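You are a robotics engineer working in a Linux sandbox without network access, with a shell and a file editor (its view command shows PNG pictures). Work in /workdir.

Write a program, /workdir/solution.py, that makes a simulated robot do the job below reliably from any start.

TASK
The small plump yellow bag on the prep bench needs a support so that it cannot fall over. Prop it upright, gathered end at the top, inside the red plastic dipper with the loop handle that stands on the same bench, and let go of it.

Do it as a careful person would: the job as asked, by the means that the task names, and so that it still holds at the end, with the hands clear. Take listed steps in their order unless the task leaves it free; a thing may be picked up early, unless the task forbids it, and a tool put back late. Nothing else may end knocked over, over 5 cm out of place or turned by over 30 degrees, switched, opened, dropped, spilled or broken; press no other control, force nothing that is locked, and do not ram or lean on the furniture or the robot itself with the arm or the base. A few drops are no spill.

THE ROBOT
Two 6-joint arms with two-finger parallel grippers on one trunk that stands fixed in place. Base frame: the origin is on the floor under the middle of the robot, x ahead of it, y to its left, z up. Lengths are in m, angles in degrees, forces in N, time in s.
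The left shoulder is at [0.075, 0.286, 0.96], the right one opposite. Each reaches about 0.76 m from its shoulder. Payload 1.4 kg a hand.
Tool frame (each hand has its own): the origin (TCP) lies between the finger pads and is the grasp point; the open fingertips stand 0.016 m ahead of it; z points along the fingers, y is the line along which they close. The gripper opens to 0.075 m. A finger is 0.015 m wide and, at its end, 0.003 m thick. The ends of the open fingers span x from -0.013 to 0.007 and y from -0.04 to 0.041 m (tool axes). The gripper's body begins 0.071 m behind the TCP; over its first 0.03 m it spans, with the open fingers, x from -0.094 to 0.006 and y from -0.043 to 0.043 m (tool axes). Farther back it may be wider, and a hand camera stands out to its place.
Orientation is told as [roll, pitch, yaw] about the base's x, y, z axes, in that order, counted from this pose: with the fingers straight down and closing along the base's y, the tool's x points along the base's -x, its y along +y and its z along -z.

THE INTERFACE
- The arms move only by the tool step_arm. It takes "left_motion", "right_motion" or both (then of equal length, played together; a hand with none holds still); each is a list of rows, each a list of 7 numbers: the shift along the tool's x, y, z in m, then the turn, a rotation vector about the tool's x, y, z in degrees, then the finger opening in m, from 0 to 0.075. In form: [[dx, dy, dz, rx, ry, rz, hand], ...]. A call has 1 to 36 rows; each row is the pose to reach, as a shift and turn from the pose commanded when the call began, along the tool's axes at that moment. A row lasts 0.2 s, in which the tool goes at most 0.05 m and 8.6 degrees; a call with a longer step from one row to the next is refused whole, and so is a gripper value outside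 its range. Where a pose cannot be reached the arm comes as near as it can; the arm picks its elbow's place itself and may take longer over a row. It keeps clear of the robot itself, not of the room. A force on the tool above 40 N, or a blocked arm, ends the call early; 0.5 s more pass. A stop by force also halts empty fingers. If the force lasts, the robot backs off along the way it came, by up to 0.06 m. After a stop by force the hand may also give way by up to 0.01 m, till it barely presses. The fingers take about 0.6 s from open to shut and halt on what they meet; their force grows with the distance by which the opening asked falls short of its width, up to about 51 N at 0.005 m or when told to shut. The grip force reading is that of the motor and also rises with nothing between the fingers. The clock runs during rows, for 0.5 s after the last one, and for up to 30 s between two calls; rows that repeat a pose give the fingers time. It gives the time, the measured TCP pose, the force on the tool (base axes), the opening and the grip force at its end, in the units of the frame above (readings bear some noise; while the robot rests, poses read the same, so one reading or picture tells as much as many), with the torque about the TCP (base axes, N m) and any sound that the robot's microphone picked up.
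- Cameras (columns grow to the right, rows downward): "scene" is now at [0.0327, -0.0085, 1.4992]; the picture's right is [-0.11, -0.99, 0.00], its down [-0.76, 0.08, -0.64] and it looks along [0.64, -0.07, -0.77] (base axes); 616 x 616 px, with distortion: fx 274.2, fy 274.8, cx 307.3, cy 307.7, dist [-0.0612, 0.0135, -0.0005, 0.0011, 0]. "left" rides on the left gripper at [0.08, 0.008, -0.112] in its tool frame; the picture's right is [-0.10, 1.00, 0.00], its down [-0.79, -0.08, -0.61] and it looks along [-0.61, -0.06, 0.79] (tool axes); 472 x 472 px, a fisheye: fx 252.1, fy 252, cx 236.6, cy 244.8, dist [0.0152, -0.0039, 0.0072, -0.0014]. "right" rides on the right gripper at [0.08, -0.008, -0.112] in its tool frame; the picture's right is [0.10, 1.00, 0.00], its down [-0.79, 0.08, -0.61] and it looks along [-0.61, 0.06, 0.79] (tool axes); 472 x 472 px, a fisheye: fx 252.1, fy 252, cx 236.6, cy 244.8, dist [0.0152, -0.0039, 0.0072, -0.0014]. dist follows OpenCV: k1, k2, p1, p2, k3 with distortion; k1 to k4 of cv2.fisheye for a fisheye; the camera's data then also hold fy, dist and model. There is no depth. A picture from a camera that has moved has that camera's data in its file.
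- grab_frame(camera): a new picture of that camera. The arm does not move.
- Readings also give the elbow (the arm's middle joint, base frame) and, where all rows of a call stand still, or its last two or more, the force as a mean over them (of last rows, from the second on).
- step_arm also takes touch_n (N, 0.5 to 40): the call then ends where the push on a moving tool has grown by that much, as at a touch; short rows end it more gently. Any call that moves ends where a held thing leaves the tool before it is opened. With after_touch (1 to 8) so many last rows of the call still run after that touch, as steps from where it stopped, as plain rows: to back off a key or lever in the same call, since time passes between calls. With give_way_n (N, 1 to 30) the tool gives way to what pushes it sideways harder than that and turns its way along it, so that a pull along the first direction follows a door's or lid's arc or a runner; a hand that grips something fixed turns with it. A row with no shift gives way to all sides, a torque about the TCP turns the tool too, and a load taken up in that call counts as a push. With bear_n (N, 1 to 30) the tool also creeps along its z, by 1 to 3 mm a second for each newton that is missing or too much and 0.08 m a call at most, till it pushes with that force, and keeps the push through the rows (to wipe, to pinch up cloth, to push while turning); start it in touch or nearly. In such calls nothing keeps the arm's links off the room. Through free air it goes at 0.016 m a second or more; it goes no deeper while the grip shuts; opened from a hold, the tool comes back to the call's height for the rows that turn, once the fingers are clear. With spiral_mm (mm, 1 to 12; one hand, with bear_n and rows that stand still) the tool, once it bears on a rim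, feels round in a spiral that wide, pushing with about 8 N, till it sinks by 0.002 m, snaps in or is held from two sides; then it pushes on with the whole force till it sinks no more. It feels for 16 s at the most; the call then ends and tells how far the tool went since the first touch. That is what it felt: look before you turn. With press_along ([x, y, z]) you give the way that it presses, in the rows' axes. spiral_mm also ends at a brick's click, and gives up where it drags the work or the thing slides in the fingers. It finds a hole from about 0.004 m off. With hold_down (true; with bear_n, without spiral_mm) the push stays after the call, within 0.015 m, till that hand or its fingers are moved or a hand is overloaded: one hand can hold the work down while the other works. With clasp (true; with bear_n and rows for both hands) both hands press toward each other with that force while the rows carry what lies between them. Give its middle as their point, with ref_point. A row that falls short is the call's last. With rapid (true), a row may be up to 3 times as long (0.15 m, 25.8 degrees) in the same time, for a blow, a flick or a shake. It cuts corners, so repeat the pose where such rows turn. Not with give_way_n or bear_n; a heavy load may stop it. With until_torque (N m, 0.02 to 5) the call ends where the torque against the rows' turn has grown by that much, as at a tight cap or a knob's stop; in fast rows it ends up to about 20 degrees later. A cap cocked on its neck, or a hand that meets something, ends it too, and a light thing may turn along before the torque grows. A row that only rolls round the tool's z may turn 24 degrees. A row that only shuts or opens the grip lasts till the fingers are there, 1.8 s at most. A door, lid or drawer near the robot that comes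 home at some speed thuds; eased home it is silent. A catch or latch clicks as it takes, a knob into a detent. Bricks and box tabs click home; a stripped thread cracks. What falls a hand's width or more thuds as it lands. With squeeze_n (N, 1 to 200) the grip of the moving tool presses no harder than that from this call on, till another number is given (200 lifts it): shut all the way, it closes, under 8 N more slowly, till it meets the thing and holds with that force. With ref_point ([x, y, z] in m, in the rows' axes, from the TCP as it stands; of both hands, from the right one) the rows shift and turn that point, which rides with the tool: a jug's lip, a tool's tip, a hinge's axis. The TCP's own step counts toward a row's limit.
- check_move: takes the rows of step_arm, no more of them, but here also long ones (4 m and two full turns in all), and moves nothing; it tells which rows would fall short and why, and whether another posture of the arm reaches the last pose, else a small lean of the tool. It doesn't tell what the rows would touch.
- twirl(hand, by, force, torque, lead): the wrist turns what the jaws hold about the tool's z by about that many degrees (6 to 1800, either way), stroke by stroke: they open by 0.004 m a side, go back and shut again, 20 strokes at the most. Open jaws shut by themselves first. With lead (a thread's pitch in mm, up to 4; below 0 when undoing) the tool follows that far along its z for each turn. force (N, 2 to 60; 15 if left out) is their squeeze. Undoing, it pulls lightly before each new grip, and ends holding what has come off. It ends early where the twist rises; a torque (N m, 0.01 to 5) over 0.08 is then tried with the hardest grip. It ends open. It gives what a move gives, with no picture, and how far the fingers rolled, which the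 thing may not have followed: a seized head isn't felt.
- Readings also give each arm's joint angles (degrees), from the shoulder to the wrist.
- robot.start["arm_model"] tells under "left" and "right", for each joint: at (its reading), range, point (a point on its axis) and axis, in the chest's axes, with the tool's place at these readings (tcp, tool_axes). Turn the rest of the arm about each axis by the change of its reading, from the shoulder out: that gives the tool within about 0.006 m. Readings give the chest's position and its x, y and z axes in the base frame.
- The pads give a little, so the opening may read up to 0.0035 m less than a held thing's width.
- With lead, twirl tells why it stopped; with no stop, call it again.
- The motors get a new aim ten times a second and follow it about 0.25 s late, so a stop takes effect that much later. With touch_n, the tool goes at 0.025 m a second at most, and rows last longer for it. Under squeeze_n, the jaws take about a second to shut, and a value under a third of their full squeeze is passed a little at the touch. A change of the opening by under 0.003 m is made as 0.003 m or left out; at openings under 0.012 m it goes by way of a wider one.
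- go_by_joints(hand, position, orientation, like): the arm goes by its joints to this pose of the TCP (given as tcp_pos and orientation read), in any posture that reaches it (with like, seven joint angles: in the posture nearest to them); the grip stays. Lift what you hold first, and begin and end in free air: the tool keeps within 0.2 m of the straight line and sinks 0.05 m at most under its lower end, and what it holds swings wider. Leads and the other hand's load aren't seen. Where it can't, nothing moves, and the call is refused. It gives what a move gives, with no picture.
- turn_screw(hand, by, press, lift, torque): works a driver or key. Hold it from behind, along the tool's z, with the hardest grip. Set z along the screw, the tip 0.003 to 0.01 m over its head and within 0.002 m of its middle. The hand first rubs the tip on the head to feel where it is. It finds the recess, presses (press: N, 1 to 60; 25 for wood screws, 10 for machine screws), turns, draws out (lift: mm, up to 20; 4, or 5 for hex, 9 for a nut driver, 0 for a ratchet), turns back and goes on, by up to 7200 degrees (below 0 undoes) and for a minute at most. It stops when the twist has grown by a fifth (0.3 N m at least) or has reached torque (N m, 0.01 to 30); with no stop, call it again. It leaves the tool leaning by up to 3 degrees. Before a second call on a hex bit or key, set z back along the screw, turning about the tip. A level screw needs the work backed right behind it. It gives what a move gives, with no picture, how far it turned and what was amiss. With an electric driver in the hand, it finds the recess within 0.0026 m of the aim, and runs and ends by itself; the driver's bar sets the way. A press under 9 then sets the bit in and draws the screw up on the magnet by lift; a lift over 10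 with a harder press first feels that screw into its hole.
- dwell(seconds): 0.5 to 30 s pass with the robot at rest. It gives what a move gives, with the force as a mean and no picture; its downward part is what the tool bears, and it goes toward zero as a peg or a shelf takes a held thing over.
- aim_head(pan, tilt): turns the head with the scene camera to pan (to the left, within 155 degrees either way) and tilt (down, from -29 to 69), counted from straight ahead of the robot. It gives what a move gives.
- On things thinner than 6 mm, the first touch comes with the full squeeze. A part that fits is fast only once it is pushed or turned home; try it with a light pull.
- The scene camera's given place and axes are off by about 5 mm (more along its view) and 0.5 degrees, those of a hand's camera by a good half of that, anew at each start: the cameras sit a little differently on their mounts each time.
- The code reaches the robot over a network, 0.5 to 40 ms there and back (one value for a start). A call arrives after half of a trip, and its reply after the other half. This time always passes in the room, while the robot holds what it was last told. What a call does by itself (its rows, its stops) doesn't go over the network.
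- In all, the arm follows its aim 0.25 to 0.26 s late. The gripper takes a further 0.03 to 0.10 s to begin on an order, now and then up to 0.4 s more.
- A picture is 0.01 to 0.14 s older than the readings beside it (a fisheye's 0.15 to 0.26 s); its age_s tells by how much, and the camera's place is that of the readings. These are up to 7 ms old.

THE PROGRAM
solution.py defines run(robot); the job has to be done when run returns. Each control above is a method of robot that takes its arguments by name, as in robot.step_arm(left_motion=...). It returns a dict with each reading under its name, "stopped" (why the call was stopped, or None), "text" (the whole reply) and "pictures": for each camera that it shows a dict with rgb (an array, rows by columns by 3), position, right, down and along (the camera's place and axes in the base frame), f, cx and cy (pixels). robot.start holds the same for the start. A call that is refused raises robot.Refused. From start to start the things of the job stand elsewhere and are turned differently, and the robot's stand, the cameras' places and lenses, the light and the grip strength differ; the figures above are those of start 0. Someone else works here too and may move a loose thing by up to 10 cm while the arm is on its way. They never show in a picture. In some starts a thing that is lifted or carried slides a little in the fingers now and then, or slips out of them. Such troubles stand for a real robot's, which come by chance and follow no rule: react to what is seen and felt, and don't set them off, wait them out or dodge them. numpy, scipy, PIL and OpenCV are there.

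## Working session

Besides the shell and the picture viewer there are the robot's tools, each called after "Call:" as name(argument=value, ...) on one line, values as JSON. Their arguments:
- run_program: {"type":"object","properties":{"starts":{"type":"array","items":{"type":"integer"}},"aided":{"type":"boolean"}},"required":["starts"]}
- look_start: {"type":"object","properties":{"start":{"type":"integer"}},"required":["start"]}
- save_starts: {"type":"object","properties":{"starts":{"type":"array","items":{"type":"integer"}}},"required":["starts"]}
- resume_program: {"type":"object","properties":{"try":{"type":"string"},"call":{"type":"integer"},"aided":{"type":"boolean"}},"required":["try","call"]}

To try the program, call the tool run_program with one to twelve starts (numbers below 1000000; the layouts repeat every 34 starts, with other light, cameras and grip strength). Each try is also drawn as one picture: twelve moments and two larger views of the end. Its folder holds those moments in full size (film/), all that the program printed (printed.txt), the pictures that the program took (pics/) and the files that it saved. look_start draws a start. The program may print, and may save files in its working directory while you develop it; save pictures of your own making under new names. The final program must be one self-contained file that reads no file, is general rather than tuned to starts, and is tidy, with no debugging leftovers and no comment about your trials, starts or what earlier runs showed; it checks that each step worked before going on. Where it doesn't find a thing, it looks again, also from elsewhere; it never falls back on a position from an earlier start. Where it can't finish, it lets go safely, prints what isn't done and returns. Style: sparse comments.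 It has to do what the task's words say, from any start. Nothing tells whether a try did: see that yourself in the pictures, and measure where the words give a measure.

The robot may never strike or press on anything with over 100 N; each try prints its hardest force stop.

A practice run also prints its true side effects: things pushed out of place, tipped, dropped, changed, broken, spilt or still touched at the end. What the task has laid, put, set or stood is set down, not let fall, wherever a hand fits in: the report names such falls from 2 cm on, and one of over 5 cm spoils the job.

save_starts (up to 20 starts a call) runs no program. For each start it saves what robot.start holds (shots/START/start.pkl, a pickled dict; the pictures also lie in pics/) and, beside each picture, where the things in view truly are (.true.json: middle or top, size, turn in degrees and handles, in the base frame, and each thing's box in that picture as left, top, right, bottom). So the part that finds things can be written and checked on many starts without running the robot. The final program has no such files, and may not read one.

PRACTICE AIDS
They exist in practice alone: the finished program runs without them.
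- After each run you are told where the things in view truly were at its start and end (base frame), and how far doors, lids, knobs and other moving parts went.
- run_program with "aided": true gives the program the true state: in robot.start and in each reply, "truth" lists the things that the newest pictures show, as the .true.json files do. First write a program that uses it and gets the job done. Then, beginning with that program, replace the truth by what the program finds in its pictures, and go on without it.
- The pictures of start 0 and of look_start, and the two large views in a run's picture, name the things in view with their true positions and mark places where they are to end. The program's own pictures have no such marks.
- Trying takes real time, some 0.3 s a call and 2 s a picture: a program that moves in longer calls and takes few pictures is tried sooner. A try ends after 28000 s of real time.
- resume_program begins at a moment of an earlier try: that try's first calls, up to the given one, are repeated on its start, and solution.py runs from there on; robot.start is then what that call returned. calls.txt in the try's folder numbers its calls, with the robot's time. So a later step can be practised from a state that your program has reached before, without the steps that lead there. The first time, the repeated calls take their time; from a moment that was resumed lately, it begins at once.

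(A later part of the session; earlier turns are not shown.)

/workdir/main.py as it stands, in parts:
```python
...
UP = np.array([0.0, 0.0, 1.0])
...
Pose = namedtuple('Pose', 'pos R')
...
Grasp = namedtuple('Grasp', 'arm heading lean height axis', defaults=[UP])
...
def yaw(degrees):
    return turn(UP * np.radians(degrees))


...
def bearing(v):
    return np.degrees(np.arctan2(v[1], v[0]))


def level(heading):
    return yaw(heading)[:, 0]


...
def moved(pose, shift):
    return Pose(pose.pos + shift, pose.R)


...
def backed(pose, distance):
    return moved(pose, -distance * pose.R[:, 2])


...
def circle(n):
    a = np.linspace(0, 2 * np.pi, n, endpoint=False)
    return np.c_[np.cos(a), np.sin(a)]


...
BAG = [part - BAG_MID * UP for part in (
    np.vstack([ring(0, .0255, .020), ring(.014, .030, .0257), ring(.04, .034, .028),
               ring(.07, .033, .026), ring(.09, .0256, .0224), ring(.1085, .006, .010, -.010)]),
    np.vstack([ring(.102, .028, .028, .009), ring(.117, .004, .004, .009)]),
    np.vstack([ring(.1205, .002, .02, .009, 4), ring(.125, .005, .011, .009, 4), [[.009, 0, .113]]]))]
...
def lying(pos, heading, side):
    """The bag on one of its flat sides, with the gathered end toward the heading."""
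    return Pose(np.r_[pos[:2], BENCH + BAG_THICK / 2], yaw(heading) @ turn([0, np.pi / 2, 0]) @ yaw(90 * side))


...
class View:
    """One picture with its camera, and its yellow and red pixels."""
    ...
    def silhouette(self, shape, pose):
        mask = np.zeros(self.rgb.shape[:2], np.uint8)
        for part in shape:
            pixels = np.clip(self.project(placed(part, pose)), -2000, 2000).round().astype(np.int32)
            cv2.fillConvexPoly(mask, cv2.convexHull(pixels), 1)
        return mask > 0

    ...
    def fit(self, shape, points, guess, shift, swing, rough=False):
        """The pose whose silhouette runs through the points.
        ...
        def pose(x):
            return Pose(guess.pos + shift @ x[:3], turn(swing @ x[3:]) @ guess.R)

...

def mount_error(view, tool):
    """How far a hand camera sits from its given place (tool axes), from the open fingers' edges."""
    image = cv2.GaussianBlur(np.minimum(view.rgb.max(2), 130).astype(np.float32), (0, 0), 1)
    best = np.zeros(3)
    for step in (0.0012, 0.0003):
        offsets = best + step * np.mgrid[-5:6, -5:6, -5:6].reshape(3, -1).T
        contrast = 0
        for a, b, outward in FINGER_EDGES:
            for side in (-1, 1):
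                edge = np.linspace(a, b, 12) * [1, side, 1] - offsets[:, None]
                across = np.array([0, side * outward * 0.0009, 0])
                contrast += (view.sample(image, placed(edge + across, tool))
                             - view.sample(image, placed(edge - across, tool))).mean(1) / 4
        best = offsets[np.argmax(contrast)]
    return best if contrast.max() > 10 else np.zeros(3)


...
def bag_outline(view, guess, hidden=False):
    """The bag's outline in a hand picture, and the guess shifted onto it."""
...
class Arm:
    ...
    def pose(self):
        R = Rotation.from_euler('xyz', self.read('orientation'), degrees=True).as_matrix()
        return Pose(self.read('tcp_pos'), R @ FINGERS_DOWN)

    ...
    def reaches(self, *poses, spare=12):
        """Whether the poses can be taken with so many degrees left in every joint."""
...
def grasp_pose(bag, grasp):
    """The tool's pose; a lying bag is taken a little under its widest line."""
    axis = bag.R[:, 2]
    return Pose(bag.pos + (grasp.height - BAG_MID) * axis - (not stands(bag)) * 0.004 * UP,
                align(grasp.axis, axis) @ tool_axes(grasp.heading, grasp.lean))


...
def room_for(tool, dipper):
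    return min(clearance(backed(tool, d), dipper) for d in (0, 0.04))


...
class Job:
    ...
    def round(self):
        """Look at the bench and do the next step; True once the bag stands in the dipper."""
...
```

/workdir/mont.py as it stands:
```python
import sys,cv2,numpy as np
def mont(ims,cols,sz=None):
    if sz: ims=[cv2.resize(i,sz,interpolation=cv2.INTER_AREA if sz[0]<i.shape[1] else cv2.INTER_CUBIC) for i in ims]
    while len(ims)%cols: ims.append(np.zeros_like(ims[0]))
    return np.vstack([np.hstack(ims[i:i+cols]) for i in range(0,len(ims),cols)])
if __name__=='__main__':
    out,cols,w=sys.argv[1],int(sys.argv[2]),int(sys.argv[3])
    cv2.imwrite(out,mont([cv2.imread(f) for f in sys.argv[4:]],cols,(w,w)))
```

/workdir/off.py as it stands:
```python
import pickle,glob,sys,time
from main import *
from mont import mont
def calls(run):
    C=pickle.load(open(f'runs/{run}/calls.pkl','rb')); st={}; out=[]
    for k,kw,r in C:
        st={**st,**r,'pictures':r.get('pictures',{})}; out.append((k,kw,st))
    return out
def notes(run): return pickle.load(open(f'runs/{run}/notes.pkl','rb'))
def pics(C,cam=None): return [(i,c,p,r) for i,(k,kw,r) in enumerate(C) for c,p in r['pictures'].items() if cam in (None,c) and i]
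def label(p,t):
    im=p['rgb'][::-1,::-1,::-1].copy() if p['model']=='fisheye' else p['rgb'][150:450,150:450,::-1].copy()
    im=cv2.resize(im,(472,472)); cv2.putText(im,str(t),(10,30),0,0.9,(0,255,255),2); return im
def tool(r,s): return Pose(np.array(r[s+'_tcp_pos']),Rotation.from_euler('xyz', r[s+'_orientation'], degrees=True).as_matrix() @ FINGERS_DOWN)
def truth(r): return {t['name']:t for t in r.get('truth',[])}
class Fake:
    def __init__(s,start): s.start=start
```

```bash
cd /workdir && python - <<'EOF'
from off import *
ims=[]
for run in ('024_start8','027_start4','028_start9','029_start18'):
    C=calls(run); P=pics(C)
    sc=[x for x in P if x[1]=='scene'][0]; hs=[x for x in P if x[1]!='scene' and x[0]>2][:2]
    im=sc[2]['rgb'][230:380,215:365,::-1]; ims.append(cv2.resize(im,(472,472),interpolation=cv2.INTER_CUBIC))
    for i,c,p,r in hs: ims.append(label(p,f'{run} {i} {c}'))
    T=truth(sc[3]); print(run,T.get('mung bean packet'),T.get('dipper'))
cv2.imwrite('v/m1.png',mont(ims,3))
EOF
for r in 024_start8 027_start4 028_start9 029_start18; do echo $r; python show.py $r 0 36 | grep -v move | grep -v mount| cut -c1-220; done
```

```text
024_start8 {'name': 'mung bean packet', 'centre': [0.582, 0.04, 0.825], 'size': [0.07, 0.06, 0.115], 'yaw': 94.0, 'tilt': 92, 'foot_top_z': [0.78, 0.87]} {'name': 'dipper', 'top': [0.553, 0.128, 0.804], 'size': [0.075, 0.075], 'yaw': 159.0}
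027_start4 {'name': 'mung bean packet', 'centre': [0.641, 0.046, 0.825], 'size': [0.07, 0.06, 0.115], 'yaw': 106.0, 'tilt': 92, 'foot_top_z': [0.78, 0.871]} {'name': 'dipper', 'top': [0.548, 0.101, 0.804], 'size': [0.075, 0.075], 'yaw': -2.0}
028_start9 {'name': 'mung bean packet', 'centre': [0.659, 0.007, 0.825], 'size': [0.07, 0.06, 0.115], 'yaw': 102.0, 'tilt': 92, 'foot_top_z': [0.78, 0.871]} {'name': 'dipper', 'top': [0.622, 0.088, 0.804], 'size': [0.075, 0.075], 'yaw': 116.0}
029_start18 {'name': 'mung bean packet', 'centre': [0.52, 0.047, 0.829], 'size': [0.07, 0.06, 0.115], 'yaw': 70.0, 'tilt': 94, 'foot_top_z': [0.782, 0.876]} None
024_start8
3 find_dipper [564 123 889] yaw 160 tilt 0.0>0 | ([0.553, 0.128, 0.804], 159.0)
3 find_bag ['[571  30 852] yaw 148 tilt 0.0>0', '[592  34 827] yaw 85 tilt 90.0>-5'] | ([0.582, 0.04, 0.825], 94.0, 92)
7 best_turn (318.79, '[571  30 852] yaw -90 tilt 0.0>0') | ([0.582, 0.04, 0.825], 94.0, 92)
7 best_turn (58.63, '[592  34 827] yaw 97 tilt 90.0>-173') | ([0.582, 0.04, 0.825], 94.0, 92)
7 sight_bag [579  31 837] yaw 101 tilt 83.7>-168 | ([0.582, 0.04, 0.825], 94.0, 92)
7 plan EXC no hand can take the bag where it is
7 round EXC no hand can take the bag where it is 
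10 find_dipper [565 123 889] yaw 160 tilt 0.0>0 | None
10 find_bag ['[572  30 852] yaw 143 tilt 0.0>0', '[593  33 827] yaw 85 tilt 90.0>-5'] | ([0.582, 0.04, 0.825], 94.0, 92)
14 best_turn (332.03, '[572  30 852] yaw -90 tilt 0.0>0') | ([0.582, 0.04, 0.825], 94.0, 92)
14 best_turn (59.69, '[593  33 827] yaw 97 tilt 90.0>-173') | ([0.582, 0.04, 0.825], 94.0, 92)
14 sight_bag [582  30 836] yaw 101 tilt 84.0>-169 | ([0.582, 0.04, 0.825], 94.0, 92)
14 plan EXC no hand can take the bag where it is
14 round EXC no hand can take the bag where it is 
17 find_dipper [565 123 889] yaw 160 tilt 0.0>0 | None
17 find_bag ['[572  31 852] yaw 146 tilt 0.0>0', '[593  33 827] yaw 85 tilt 90.0>-5'] | ([0.582, 0.04, 0.825], 94.0, 92)
21 best_turn (304.25, '[572  31 852] yaw -105 tilt 0.0>0') | ([0.582, 0.04, 0.825], 94.0, 92)
21 best_turn (62.01, '[593  33 827] yaw 97 tilt 90.0>-173') | ([0.582, 0.04, 0.825], 94.0, 92)
21 sight_bag [580  37 836] yaw 97 tilt 85.8>-173 | ([0.582, 0.04, 0.825], 94.0, 92)
21 plan EXC no hand can take the bag where it is
21 round EXC no hand can take the bag where it is 
24 find_dipper [565 123 888] yaw 160 tilt 0.0>0 | None
24 find_bag ['[572  30 852] yaw 146 tilt 0.0>0', '[593  33 827] yaw 85 tilt 90.0>-5'] | ([0.582, 0.04, 0.825], 94.0, 92)
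28 best_turn (254.49, '[572  30 852] yaw 120 tilt 0.0>0') | ([0.582, 0.04, 0.825], 94.0, 92)
28 best_turn (62.16, '[593  33 827] yaw 97 tilt 90.0>-173') | ([0.582, 0.04, 0.825], 94.0, 92)
28 sight_bag [580  40 837] yaw 95 tilt 86.2>-174 | ([0.582, 0.04, 0.825], 94.0, 92)
28 plan EXC no hand can take the bag where it is
28 round EXC no hand can take the bag where it is 
31 find_dipper [565 123 889] yaw 160 tilt 0.0>0 | None
31 find_bag ['[571  30 852] yaw 145 tilt 0.0>0', '[593  33 827] yaw 85 tilt 90.0>-5'] | ([0.582, 0.04, 0.825], 94.0, 92)
35 best_turn (157.45, '[571  30 852] yaw -90 tilt 0.0>0') | ([0.582, 0.04, 0.825], 94.0, 92)
35 best_turn (77.89, '[593  33 827] yaw 97 tilt 90.0>-173') | ([0.582, 0.04, 0.825], 94.0, 92)
35 sight_bag [614  17 825] yaw 92 tilt 92.8>-179 | ([0.582, 0.04, 0.825], 94.0, 92)
35 plan EXC no hand can take the bag where it is
35 round EXC no hand can take the bag where it is 
027_start4
3 find_dipper [553 111 889] yaw 0 tilt 0.0>0 | ([0.548, 0.101, 0.804], -2.0)
3 find_bag ['[607  54 850] yaw 93 tilt 0.0>0', '[635  55 828] yaw 105 tilt 90.0>15'] | ([0.641, 0.046, 0.825], 106.0, 92)
7 best_turn (207.61, '[607  54 850] yaw -45 tilt 0.0>0') | ([0.641, 0.046, 0.825], 106.0, 92)
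7 best_turn (68.66, '[635  55 828] yaw 129 tilt 90.0>-141') | ([0.641, 0.046, 0.825], 106.0, 92)
7 sight_bag [644  45 858] yaw 128 tilt 89.0>-142 | ([0.641, 0.046, 0.825], 106.0, 92)
7 plan EXC no hand can take the bag where it is
7 round EXC no hand can take the bag where it is 
10 find_dipper [553 111 888] yaw 0 tilt 0.0>0 | None
10 find_bag ['[635  55 828] yaw 105 tilt 90.0>15', '[607  54 850] yaw 93 tilt 0.0>0'] | ([0.641, 0.046, 0.825], 106.0, 92)
14 best_turn (77.85, '[635  55 828] yaw 129 tilt 90.0>-141') | ([0.641, 0.046, 0.825], 106.0, 92)
14 best_turn (222.92, '[607  54 850] yaw -45 tilt 0.0>0') | ([0.641, 0.046, 0.825], 106.0, 92)
14 sight_bag [647  45 857] yaw 129 tilt 88.3>-141 | ([0.641, 0.046, 0.825], 106.0, 92)
14 plan EXC no hand can take the bag where it is
14 round EXC no hand can take the bag where it is 
17 find_dipper [553 111 889] yaw 0 tilt 0.0>0 | None
17 find_bag ['[607  54 850] yaw 93 tilt 0.0>0', '[634  55 828] yaw 103 tilt 90.0>13'] | ([0.641, 0.046, 0.825], 106.0, 92)
21 best_turn (152.39, '[607  54 850] yaw -60 tilt 0.0>0') | ([0.641, 0.046, 0.825], 106.0, 92)
21 best_turn (83.09, '[634  55 828] yaw 127 tilt 90.0>-143') | ([0.641, 0.046, 0.825], 106.0, 92)
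21 sight_bag [643  52 857] yaw 126 tilt 89.7>-144 | ([0.641, 0.046, 0.825], 106.0, 92)
21 plan EXC no hand can take the bag where it is
21 round EXC no hand can take the bag where it is 
24 find_dipper [553 111 888] yaw 0 tilt 0.0>0 | None
24 find_bag ['[634  55 828] yaw 103 tilt 90.0>13', '[607  54 850] yaw 90 tilt 0.0>0'] | ([0.641, 0.046, 0.825], 106.0, 92)
28 best_turn (98.94, '[634  55 828] yaw 127 tilt 90.0>-143') | ([0.641, 0.046, 0.825], 106.0, 92)
28 best_turn (118.21, '[607  54 850] yaw 105 tilt 0.0>0') | ([0.641, 0.046, 0.825], 106.0, 92)
28 sight_bag [660  71 835] yaw 105 tilt 14.3>-54 | ([0.641, 0.046, 0.825], 106.0, 92)
31 find_dipper [553 111 888] yaw 0 tilt 0.0>0 | None
31 find_bag ['[634  55 828] yaw 103 tilt 90.0>13', '[607  54 850] yaw 92 tilt 0.0>0'] | ([0.641, 0.046, 0.825], 106.0, 92)
35 best_turn EXC the hand camera does not see the bag | ([0.641, 0.046, 0.825], 106.0, 92)
35 study EXC the hand camera does not see the bag
35 round EXC the hand camera does not see the bag 
028_start9
3 find_dipper [627  91 891] yaw 120 tilt 0.0>0 | ([0.622, 0.088, 0.804], 116.0)
3 find_bag ['[658   7 828] yaw 104 tilt 90.0>14', '[632   5 849] yaw 70 tilt 0.0>0'] | ([0.659, 0.007, 0.825], 102.0, 92)
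7 best_turn (85.58, '[658   7 828] yaw 116 tilt 90.0>-154') | ([0.659, 0.007, 0.825], 102.0, 92)
7 best_turn (240.4, '[632   5 849] yaw -90 tilt 0.0>0') | ([0.659, 0.007, 0.825], 102.0, 92)
7 sight_bag [657   4 850] yaw 122 tilt 85.4>-148 | ([0.659, 0.007, 0.825], 102.0, 92)
7 plan EXC no hand can take the bag where it is
7 round EXC no hand can take the bag where it is 
10 find_dipper [627  92 891] yaw 120 tilt 0.0>0 | None
10 find_bag ['[658   7 828] yaw 103 tilt 90.0>13', '[632   5 849] yaw 61 tilt 0.0>0'] | ([0.659, 0.007, 0.825], 102.0, 92)
14 best_turn (79.18, '[658   7 828] yaw 103 tilt 90.0>13') | ([0.659, 0.007, 0.825], 102.0, 92)
14 best_turn (193.59, '[632   5 849] yaw -60 tilt 0.0>0') | ([0.659, 0.007, 0.825], 102.0, 92)
14 sight_bag [645   7 851] yaw 103 tilt 93.3>14 | ([0.659, 0.007, 0.825], 102.0, 92)
14 plan EXC no hand can take the bag where it is
14 round EXC no hand can take the bag where it is 
17 find_dipper [627  92 891] yaw 120 tilt 0.0>0 | None
17 find_bag ['[657   7 828] yaw 103 tilt 90.0>13', '[633   3 849] yaw 52 tilt 0.0>0'] | ([0.659, 0.007, 0.825], 102.0, 92)
21 best_turn (92.31, '[657   7 828] yaw 115 tilt 90.0>-155') | ([0.659, 0.007, 0.825], 102.0, 92)
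21 best_turn (267.9, '[633   3 849] yaw -60 tilt 0.0>0') | ([0.659, 0.007, 0.825], 102.0, 92)
21 sight_bag [663   4 845] yaw 122 tilt 86.4>-148 | ([0.659, 0.007, 0.825], 102.0, 92)
21 plan EXC no hand can take the bag where it is
21 round EXC no hand can take the bag where it is 
24 find_dipper [627  91 891] yaw 120 tilt 0.0>0 | None
24 find_bag ['[658   8 828] yaw 105 tilt 90.0>15', '[633   3 849] yaw 48 tilt 0.0>0'] | ([0.659, 0.007, 0.825], 102.0, 92)
28 best_turn (90.68, '[658   8 828] yaw 105 tilt 90.0>15') | ([0.659, 0.007, 0.825], 102.0, 92)
28 best_turn (145.12, '[633   3 849] yaw -60 tilt 0.0>0') | ([0.659, 0.007, 0.825], 102.0, 92)
28 sight_bag [648  14 852] yaw 104 tilt 89.9>14 | ([0.659, 0.007, 0.825], 102.0, 92)
28 plan EXC no hand can take the bag where it is
28 round EXC no hand can take the bag where it is 
31 find_dipper [627  92 891] yaw 120 tilt 0.0>0 | None
31 find_bag ['[657   7 828] yaw 103 tilt 90.0>13', '[630   6 849] yaw 80 tilt 0.0>0'] | ([0.659, 0.007, 0.825], 102.0, 92)
36 best_turn (75.41, '[657   7 828] yaw 103 tilt 90.0>13') | ([0.659, 0.007, 0.825], 102.0, 92)
36 best_turn (136.66, '[630   6 849] yaw -90 tilt 0.0>0') | ([0.659, 0.007, 0.825], 102.0, 92)
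36 sight_bag [686  -3 778] yaw 96 tilt 89.8>6 | ([0.659, 0.007, 0.825], 102.0, 92)
36 plan EXC no hand can take the bag where it is
36 round EXC no hand can take the bag where it is 
029_start18
3 find_dipper [575 118 886] yaw 60 tilt 0.0>0 | None
3 find_bag ['[515  53 828] yaw 54 tilt 90.0>-36', '[499  47 851] yaw -79 tilt 0.0>0'] | ([0.52, 0.047, 0.829], 70.0, 94)
7 best_turn (75.19, '[515  53 828] yaw 54 tilt 90.0>-36') | ([0.52, 0.047, 0.829], 70.0, 94)
7 best_turn (146.74, '[499  47 851] yaw 45 tilt 0.0>0') | ([0.52, 0.047, 0.829], 70.0, 94)
7 sight_bag [523  28 809] yaw 51 tilt 88.9>-39 | ([0.52, 0.047, 0.829], 70.0, 94)
7 plan EXC no hand can take the bag where it is
7 round EXC no hand can take the bag where it is 
10 find_dipper [575 118 886] yaw 60 tilt 0.0>0 | None
10 find_bag ['[514  53 829] yaw 54 tilt 90.0>-36', '[498  47 851] yaw -70 tilt 0.0>0'] | ([0.52, 0.047, 0.829], 70.0, 94)
14 best_turn (81.16, '[514  53 829] yaw 54 tilt 90.0>-36') | ([0.52, 0.047, 0.829], 70.0, 94)
14 best_turn (140.36, '[498  47 851] yaw 75 tilt 0.0>0') | ([0.52, 0.047, 0.829], 70.0, 94)
14 sight_bag [532  34 811] yaw 54 tilt 89.0>-36 | ([0.52, 0.047, 0.829], 70.0, 94)
14 plan EXC no hand can take the bag where it is
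14 round EXC no hand can take the bag where it is 
17 find_dipper [575 118 886] yaw 60 tilt 0.0>0 | None
17 find_bag ['[516  52 828] yaw 55 tilt 90.0>-35', '[499  47 851] yaw -70 tilt 0.0>0'] | ([0.52, 0.047, 0.829], 70.0, 94)
21 best_turn (80.63, '[516  52 828] yaw 55 tilt 90.0>145') | ([0.52, 0.047, 0.829], 70.0, 94)
21 best_turn (333.73, '[499  47 851] yaw 15 tilt 0.0>0') | ([0.52, 0.047, 0.829], 70.0, 94)
21 sight_bag [515  27 844] yaw 57 tilt 95.3>146 | ([0.52, 0.047, 0.829], 70.0, 94)
21 plan EXC no hand can take the bag where it is
21 round EXC no hand can take the bag where it is 
24 find_dipper [575 117 887] yaw 60 tilt 0.0>0 | None
24 find_bag ['[517  52 829] yaw 55 tilt 90.0>-35', '[499  46 850] yaw -65 tilt 0.0>0'] | ([0.52, 0.047, 0.829], 70.0, 94)
28 best_turn (79.51, '[517  52 829] yaw 55 tilt 90.0>-35') | ([0.52, 0.047, 0.829], 70.0, 94)
28 best_turn (178.77, '[499  46 850] yaw 75 tilt 0.0>0') | ([0.52, 0.047, 0.829], 70.0, 94)
28 sight_bag [534  45 816] yaw 54 tilt 90.3>-36 | ([0.52, 0.047, 0.829], 70.0, 94)
28 plan EXC no hand can take the bag where it is
28 round EXC no hand can take the bag where it is 
31 find_dipper [575 118 887] yaw 60 tilt 0.0>0 | None
31 find_bag ['[514  53 829] yaw 52 tilt 90.0>-38', '[498  47 850] yaw -65 tilt 0.0>0'] | ([0.52, 0.047, 0.829], 70.0, 94)
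35 best_turn (86.48, '[514  53 829] yaw 76 tilt 90.0>166') | ([0.52, 0.047, 0.829], 70.0, 94)
35 best_turn (280.67, '[498  47 850] yaw -135 tilt 0.0>0') | ([0.52, 0.047, 0.829], 70.0, 94)
35 sight_bag [517  26 843] yaw 75 tilt 87.2>165 | ([0.52, 0.047, 0.829], 70.0, 94)
```

View /workdir/v/m1.png

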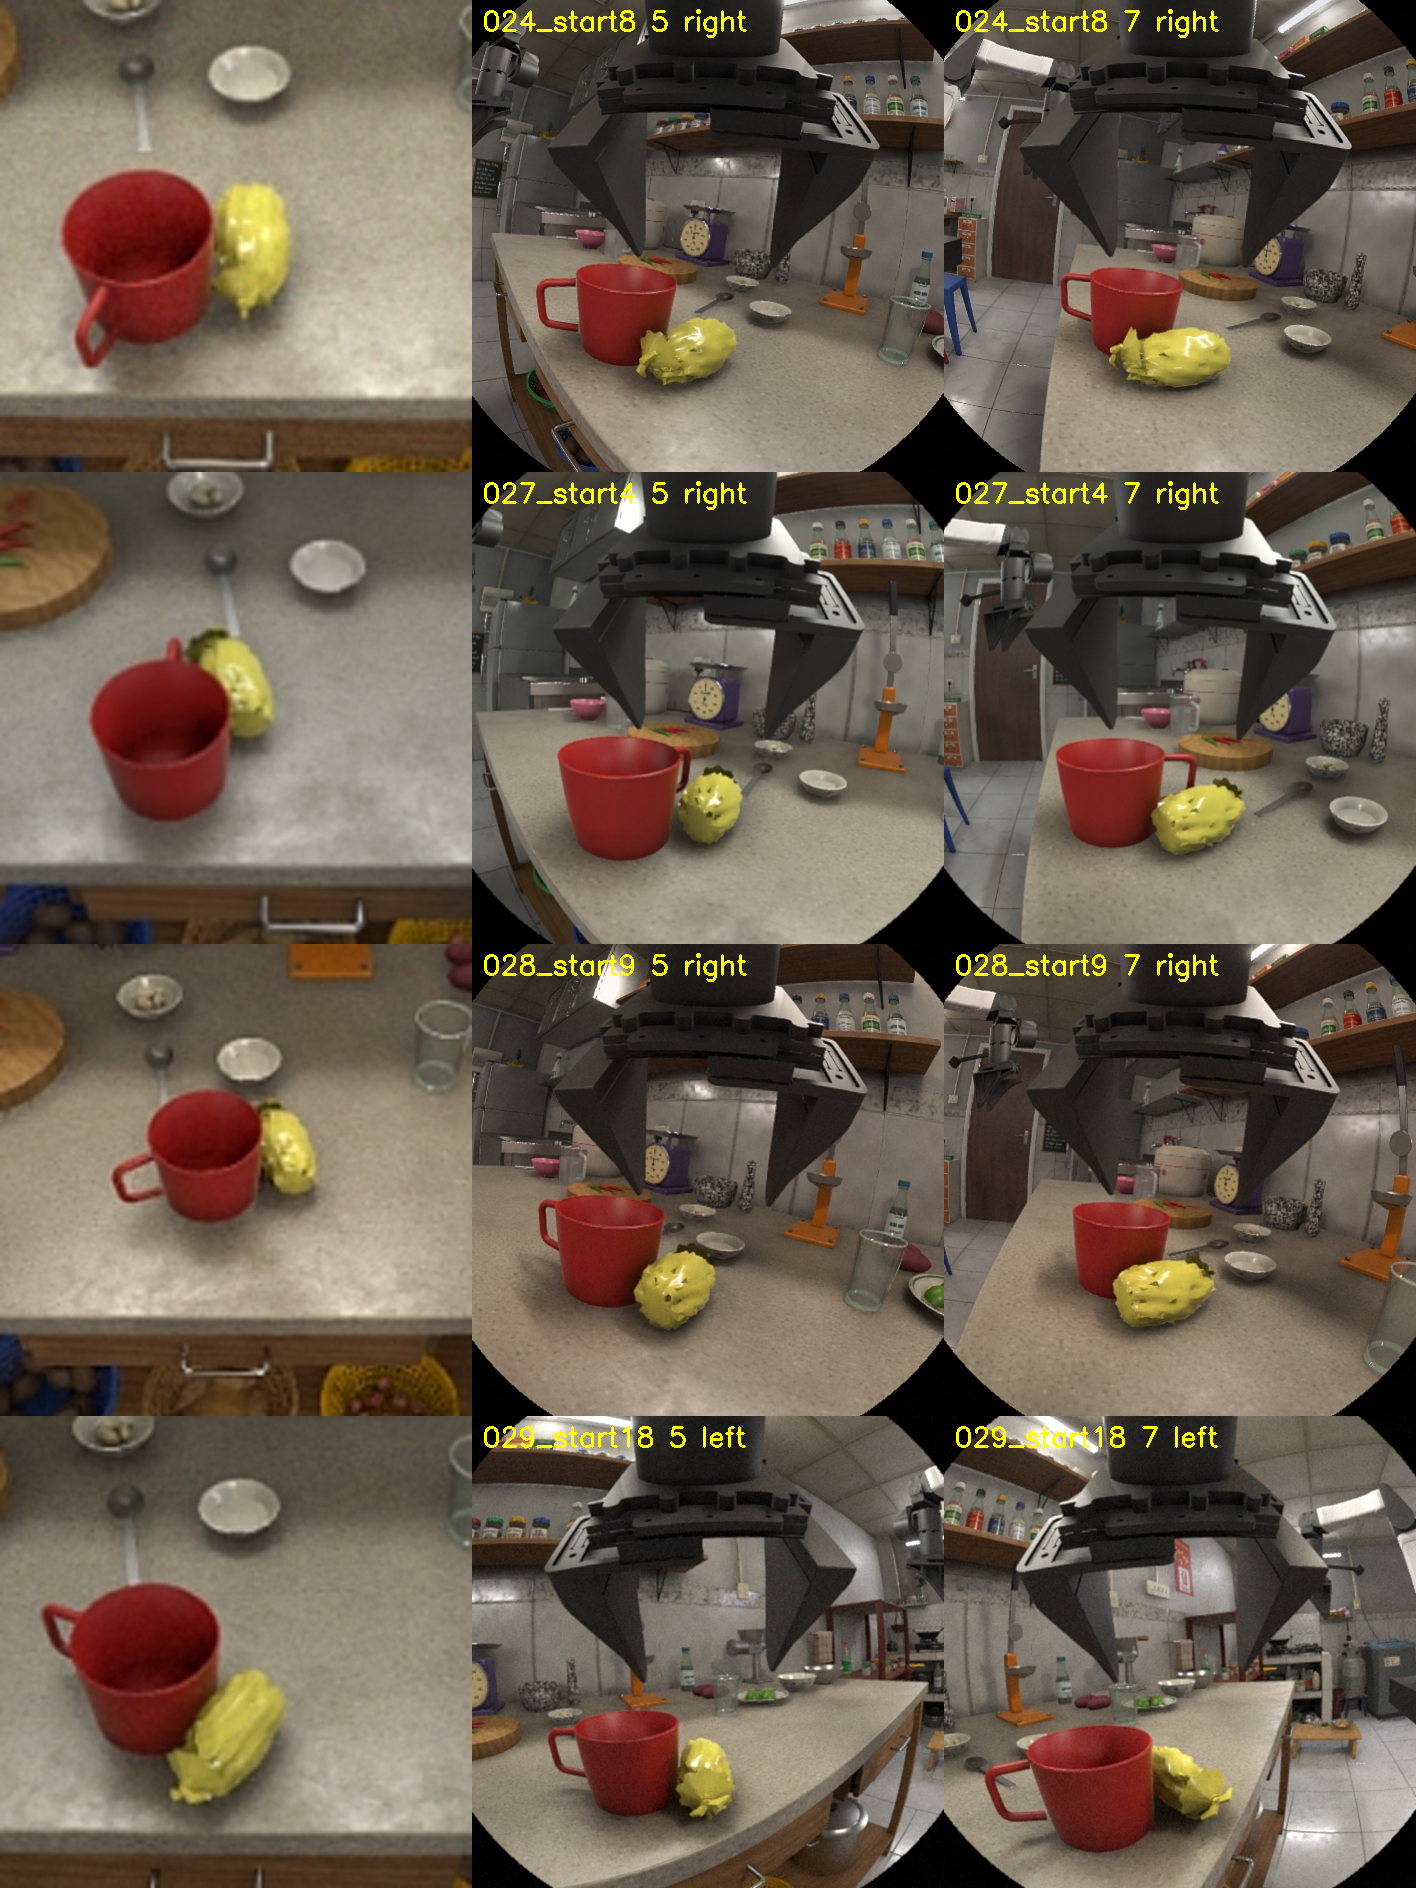

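```bash
cd /workdir && cat > t13.py <<'EOF'
from off import *
C=calls('024_start8'); job=Job(Fake(C[0][2]))
cases={'8':((.582,.04),184,(.553,.128),159),'4':((.641,.046),16,(.548,.101),-2),'9':((.659,.007),12,(.622,.088),116),'18':((.52,.047),160,(.575,.118),66)}
for k,(b,h,d,dy) in cases.items():
    bag=lying(np.array(b)-0.007*level(h)[:2],h,1); dip=Pose(np.r_[d,.89],yaw(dy)); out=[]
    for arm in job.arms:
        for end,lean,height,off in product((180,0),(15,28,40,50),(0.016,0.025,0.035,0.06,0.075,0.085),(0,-8,8,-16,16,-25,25)):
            g=Grasp(arm,bearing(bag.R[:,2])+end+off,lean,height,bag.R[:,2]); t=grasp_pose(bag,g); room=room_for(t,dip)
            if room>-0.012 and arm.reaches(t,moved(t,.03*UP),backed(t,.1),spare=15): out.append((round(room*1000),arm.side[0],end,lean,height,off))
    print(k,sorted(out,reverse=True)[:25])
EOF
python t13.py
```

```text
8 [(-6, 'r', 180, 50, 0.025, 25), (-6, 'r', 180, 50, 0.016, 25), (-6, 'l', 180, 50, 0.025, 25), (-8, 'r', 180, 50, 0.085, 25), (-8, 'r', 180, 50, 0.085, 16), (-8, 'r', 180, 50, 0.085, 8), (-8, 'r', 180, 50, 0.085, 0), (-8, 'r', 180, 50, 0.085, -8), (-8, 'r', 180, 50, 0.085, -16), (-8, 'r', 180, 50, 0.085, -25), (-8, 'r', 180, 50, 0.075, 25), (-8, 'r', 180, 50, 0.075, 16), (-8, 'r', 180, 50, 0.075, 8), (-8, 'r', 180, 50, 0.075, 0), (-8, 'r', 180, 50, 0.075, -8), (-8, 'r', 180, 50, 0.075, -16), (-8, 'r', 180, 50, 0.075, -25), (-8, 'r', 180, 50, 0.06, 25), (-8, 'r', 180, 50, 0.06, 16), (-8, 'r', 180, 50, 0.06, 8), (-8, 'r', 180, 50, 0.06, 0), (-8, 'r', 180, 50, 0.06, -8), (-8, 'r', 180, 50, 0.06, -16), (-8, 'r', 180, 50, 0.035, 25), (-8, 'r', 180, 50, 0.035, 16)]
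4 [(-8, 'r', 0, 50, 0.06, 25), (-8, 'r', 0, 50, 0.06, 16), (-8, 'r', 0, 50, 0.06, 8), (-8, 'r', 0, 50, 0.06, 0), (-8, 'r', 0, 50, 0.035, 25), (-8, 'r', 0, 50, 0.035, 16), (-8, 'r', 0, 50, 0.035, 8), (-8, 'r', 0, 50, 0.035, 0), (-8, 'r', 0, 50, 0.035, -8), (-8, 'r', 0, 50, 0.035, -16), (-8, 'r', 0, 50, 0.025, 25), (-8, 'r', 0, 50, 0.025, 16), (-8, 'r', 0, 50, 0.025, 8), (-8, 'r', 0, 50, 0.025, 0), (-8, 'r', 0, 50, 0.025, -8), (-8, 'r', 0, 50, 0.025, -16), (-8, 'r', 0, 50, 0.016, 25), (-8, 'r', 0, 50, 0.016, 16), (-8, 'r', 0, 50, 0.016, 8), (-8, 'r', 0, 50, 0.016, 0), (-8, 'r', 0, 50, 0.016, -8), (-8, 'r', 0, 50, 0.016, -16), (-8, 'r', 0, 40, 0.025, 16), (-8, 'r', 0, 40, 0.016, 25), (-8, 'r', 0, 40, 0.016, 16)]
9 [(-8, 'r', 0, 50, 0.06, 25), (-8, 'r', 0, 50, 0.06, 16), (-8, 'r', 0, 50, 0.06, 8), (-8, 'r', 0, 50, 0.06, 0), (-8, 'r', 0, 50, 0.035, 25), (-8, 'r', 0, 50, 0.035, 16), (-8, 'r', 0, 50, 0.035, 8), (-8, 'r', 0, 50, 0.035, 0), (-8, 'r', 0, 50, 0.035, -8), (-8, 'r', 0, 50, 0.035, -16), (-8, 'r', 0, 50, 0.025, 25), (-8, 'r', 0, 50, 0.025, 16), (-8, 'r', 0, 50, 0.025, 8), (-8, 'r', 0, 50, 0.025, 0), (-8, 'r', 0, 50, 0.025, -8), (-8, 'r', 0, 50, 0.025, -16), (-8, 'r', 0, 50, 0.025, -25), (-8, 'r', 0, 50, 0.016, 25), (-8, 'r', 0, 50, 0.016, 16), (-8, 'r', 0, 50, 0.016, 8), (-8, 'r', 0, 50, 0.016, 0), (-8, 'r', 0, 50, 0.016, -8), (-8, 'r', 0, 50, 0.016, -16), (-8, 'r', 0, 50, 0.016, -25), (-8, 'r', 0, 40, 0.025, 25)]
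18 [(18, 'l', 180, 15, 0.085, 25), (16, 'r', 180, 28, 0.085, 25), (16, 'l', 180, 28, 0.085, 25), (14, 'r', 180, 40, 0.085, 25), (14, 'l', 180, 40, 0.085, 25), (13, 'r', 180, 50, 0.085, 25), (13, 'l', 180, 50, 0.085, 25), (12, 'l', 180, 15, 0.085, 16), (10, 'r', 180, 28, 0.085, 16), (10, 'l', 180, 28, 0.085, 16), (10, 'l', 180, 15, 0.075, 25), (9, 'r', 180, 40, 0.085, 16), (9, 'l', 180, 40, 0.085, 16), (8, 'r', 180, 50, 0.085, 16), (8, 'r', 180, 28, 0.075, 25), (8, 'l', 180, 50, 0.085, 16), (8, 'l', 180, 28, 0.075, 25), (8, 'l', 180, 15, 0.085, 8), (6, 'r', 180, 40, 0.075, 25), (6, 'l', 180, 40, 0.075, 25), (6, 'l', 180, 28, 0.085, 8), (5, 'r', 180, 50, 0.075, 25), (5, 'r', 180, 40, 0.085, 8), (5, 'l', 180, 50, 0.075, 25), (5, 'l', 180, 40, 0.085, 8)]
```

```bash
cd /workdir && cat > t14.py <<'EOF'
from off import *
ims=[]
for run,h in (('027_start4',16),('028_start9',12),('029_start18',160)):
    C=calls(run); N=notes(run); mounts=dict(zip(('left','right'),[n[4] for n in N if n[0]=='mount_error']))
    B=truth(C[3][2])['mung bean packet']
    for i,c,p,r in [x for x in pics(C) if x[1]!='scene' and x[0]>2][:2]:
        v=View(p); t=tool(r,c); v.pos=v.pos+t.R@mounts[c]
        for end in (0,180):
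            best=None
            for side in (1,-1):
              for da in (-24,-12,0,12,24):
                g=lying(np.array(B['centre']),h+end+da,side)
                pts,sh=bag_outline(v,g); pos=v.fit(BAG,pts,sh,0.03,[3,1,.1],rough=True).pose.pos
                f=v.fit(BAG,pts,Pose(pos,g.R),0.03,[3,2,.1])
                if best is None or f.cost<best[0].cost: best=f,side,da
            im=v.rgb[:,:,::-1].copy(); im=cv2.resize(im,None,fx=3,fy=3,interpolation=cv2.INTER_CUBIC)
            for q in pts: cv2.circle(im,tuple((q*3+1).astype(int)),2,(255,0,0),-1)
            m=cv2.resize(v.silhouette(BAG,best[0].pose).astype(np.uint8),None,fx=3,fy=3,interpolation=cv2.INTER_NEAREST)
            cv2.drawContours(im,cv2.findContours(m,1,1)[0],-1,(0,0,255),1)
            cx,cy=(pts.mean(0)*3).astype(int); im=im[max(0,cy-200):cy+200,cx-236:cx+236][::-1,::-1].copy(); im=cv2.resize(im,(472,400))
            cv2.putText(im,f'{i} end{end} c{best[0].cost:.0f} s{best[1]} d{best[2]} z{best[0].pose.pos[2]:.3f}',(5,25),0,0.7,(0,255,255),2); ims.append(im)
cv2.imwrite('v/m1.png',mont(ims,4))
EOF
python t14.py
```

```text
(no output)
```

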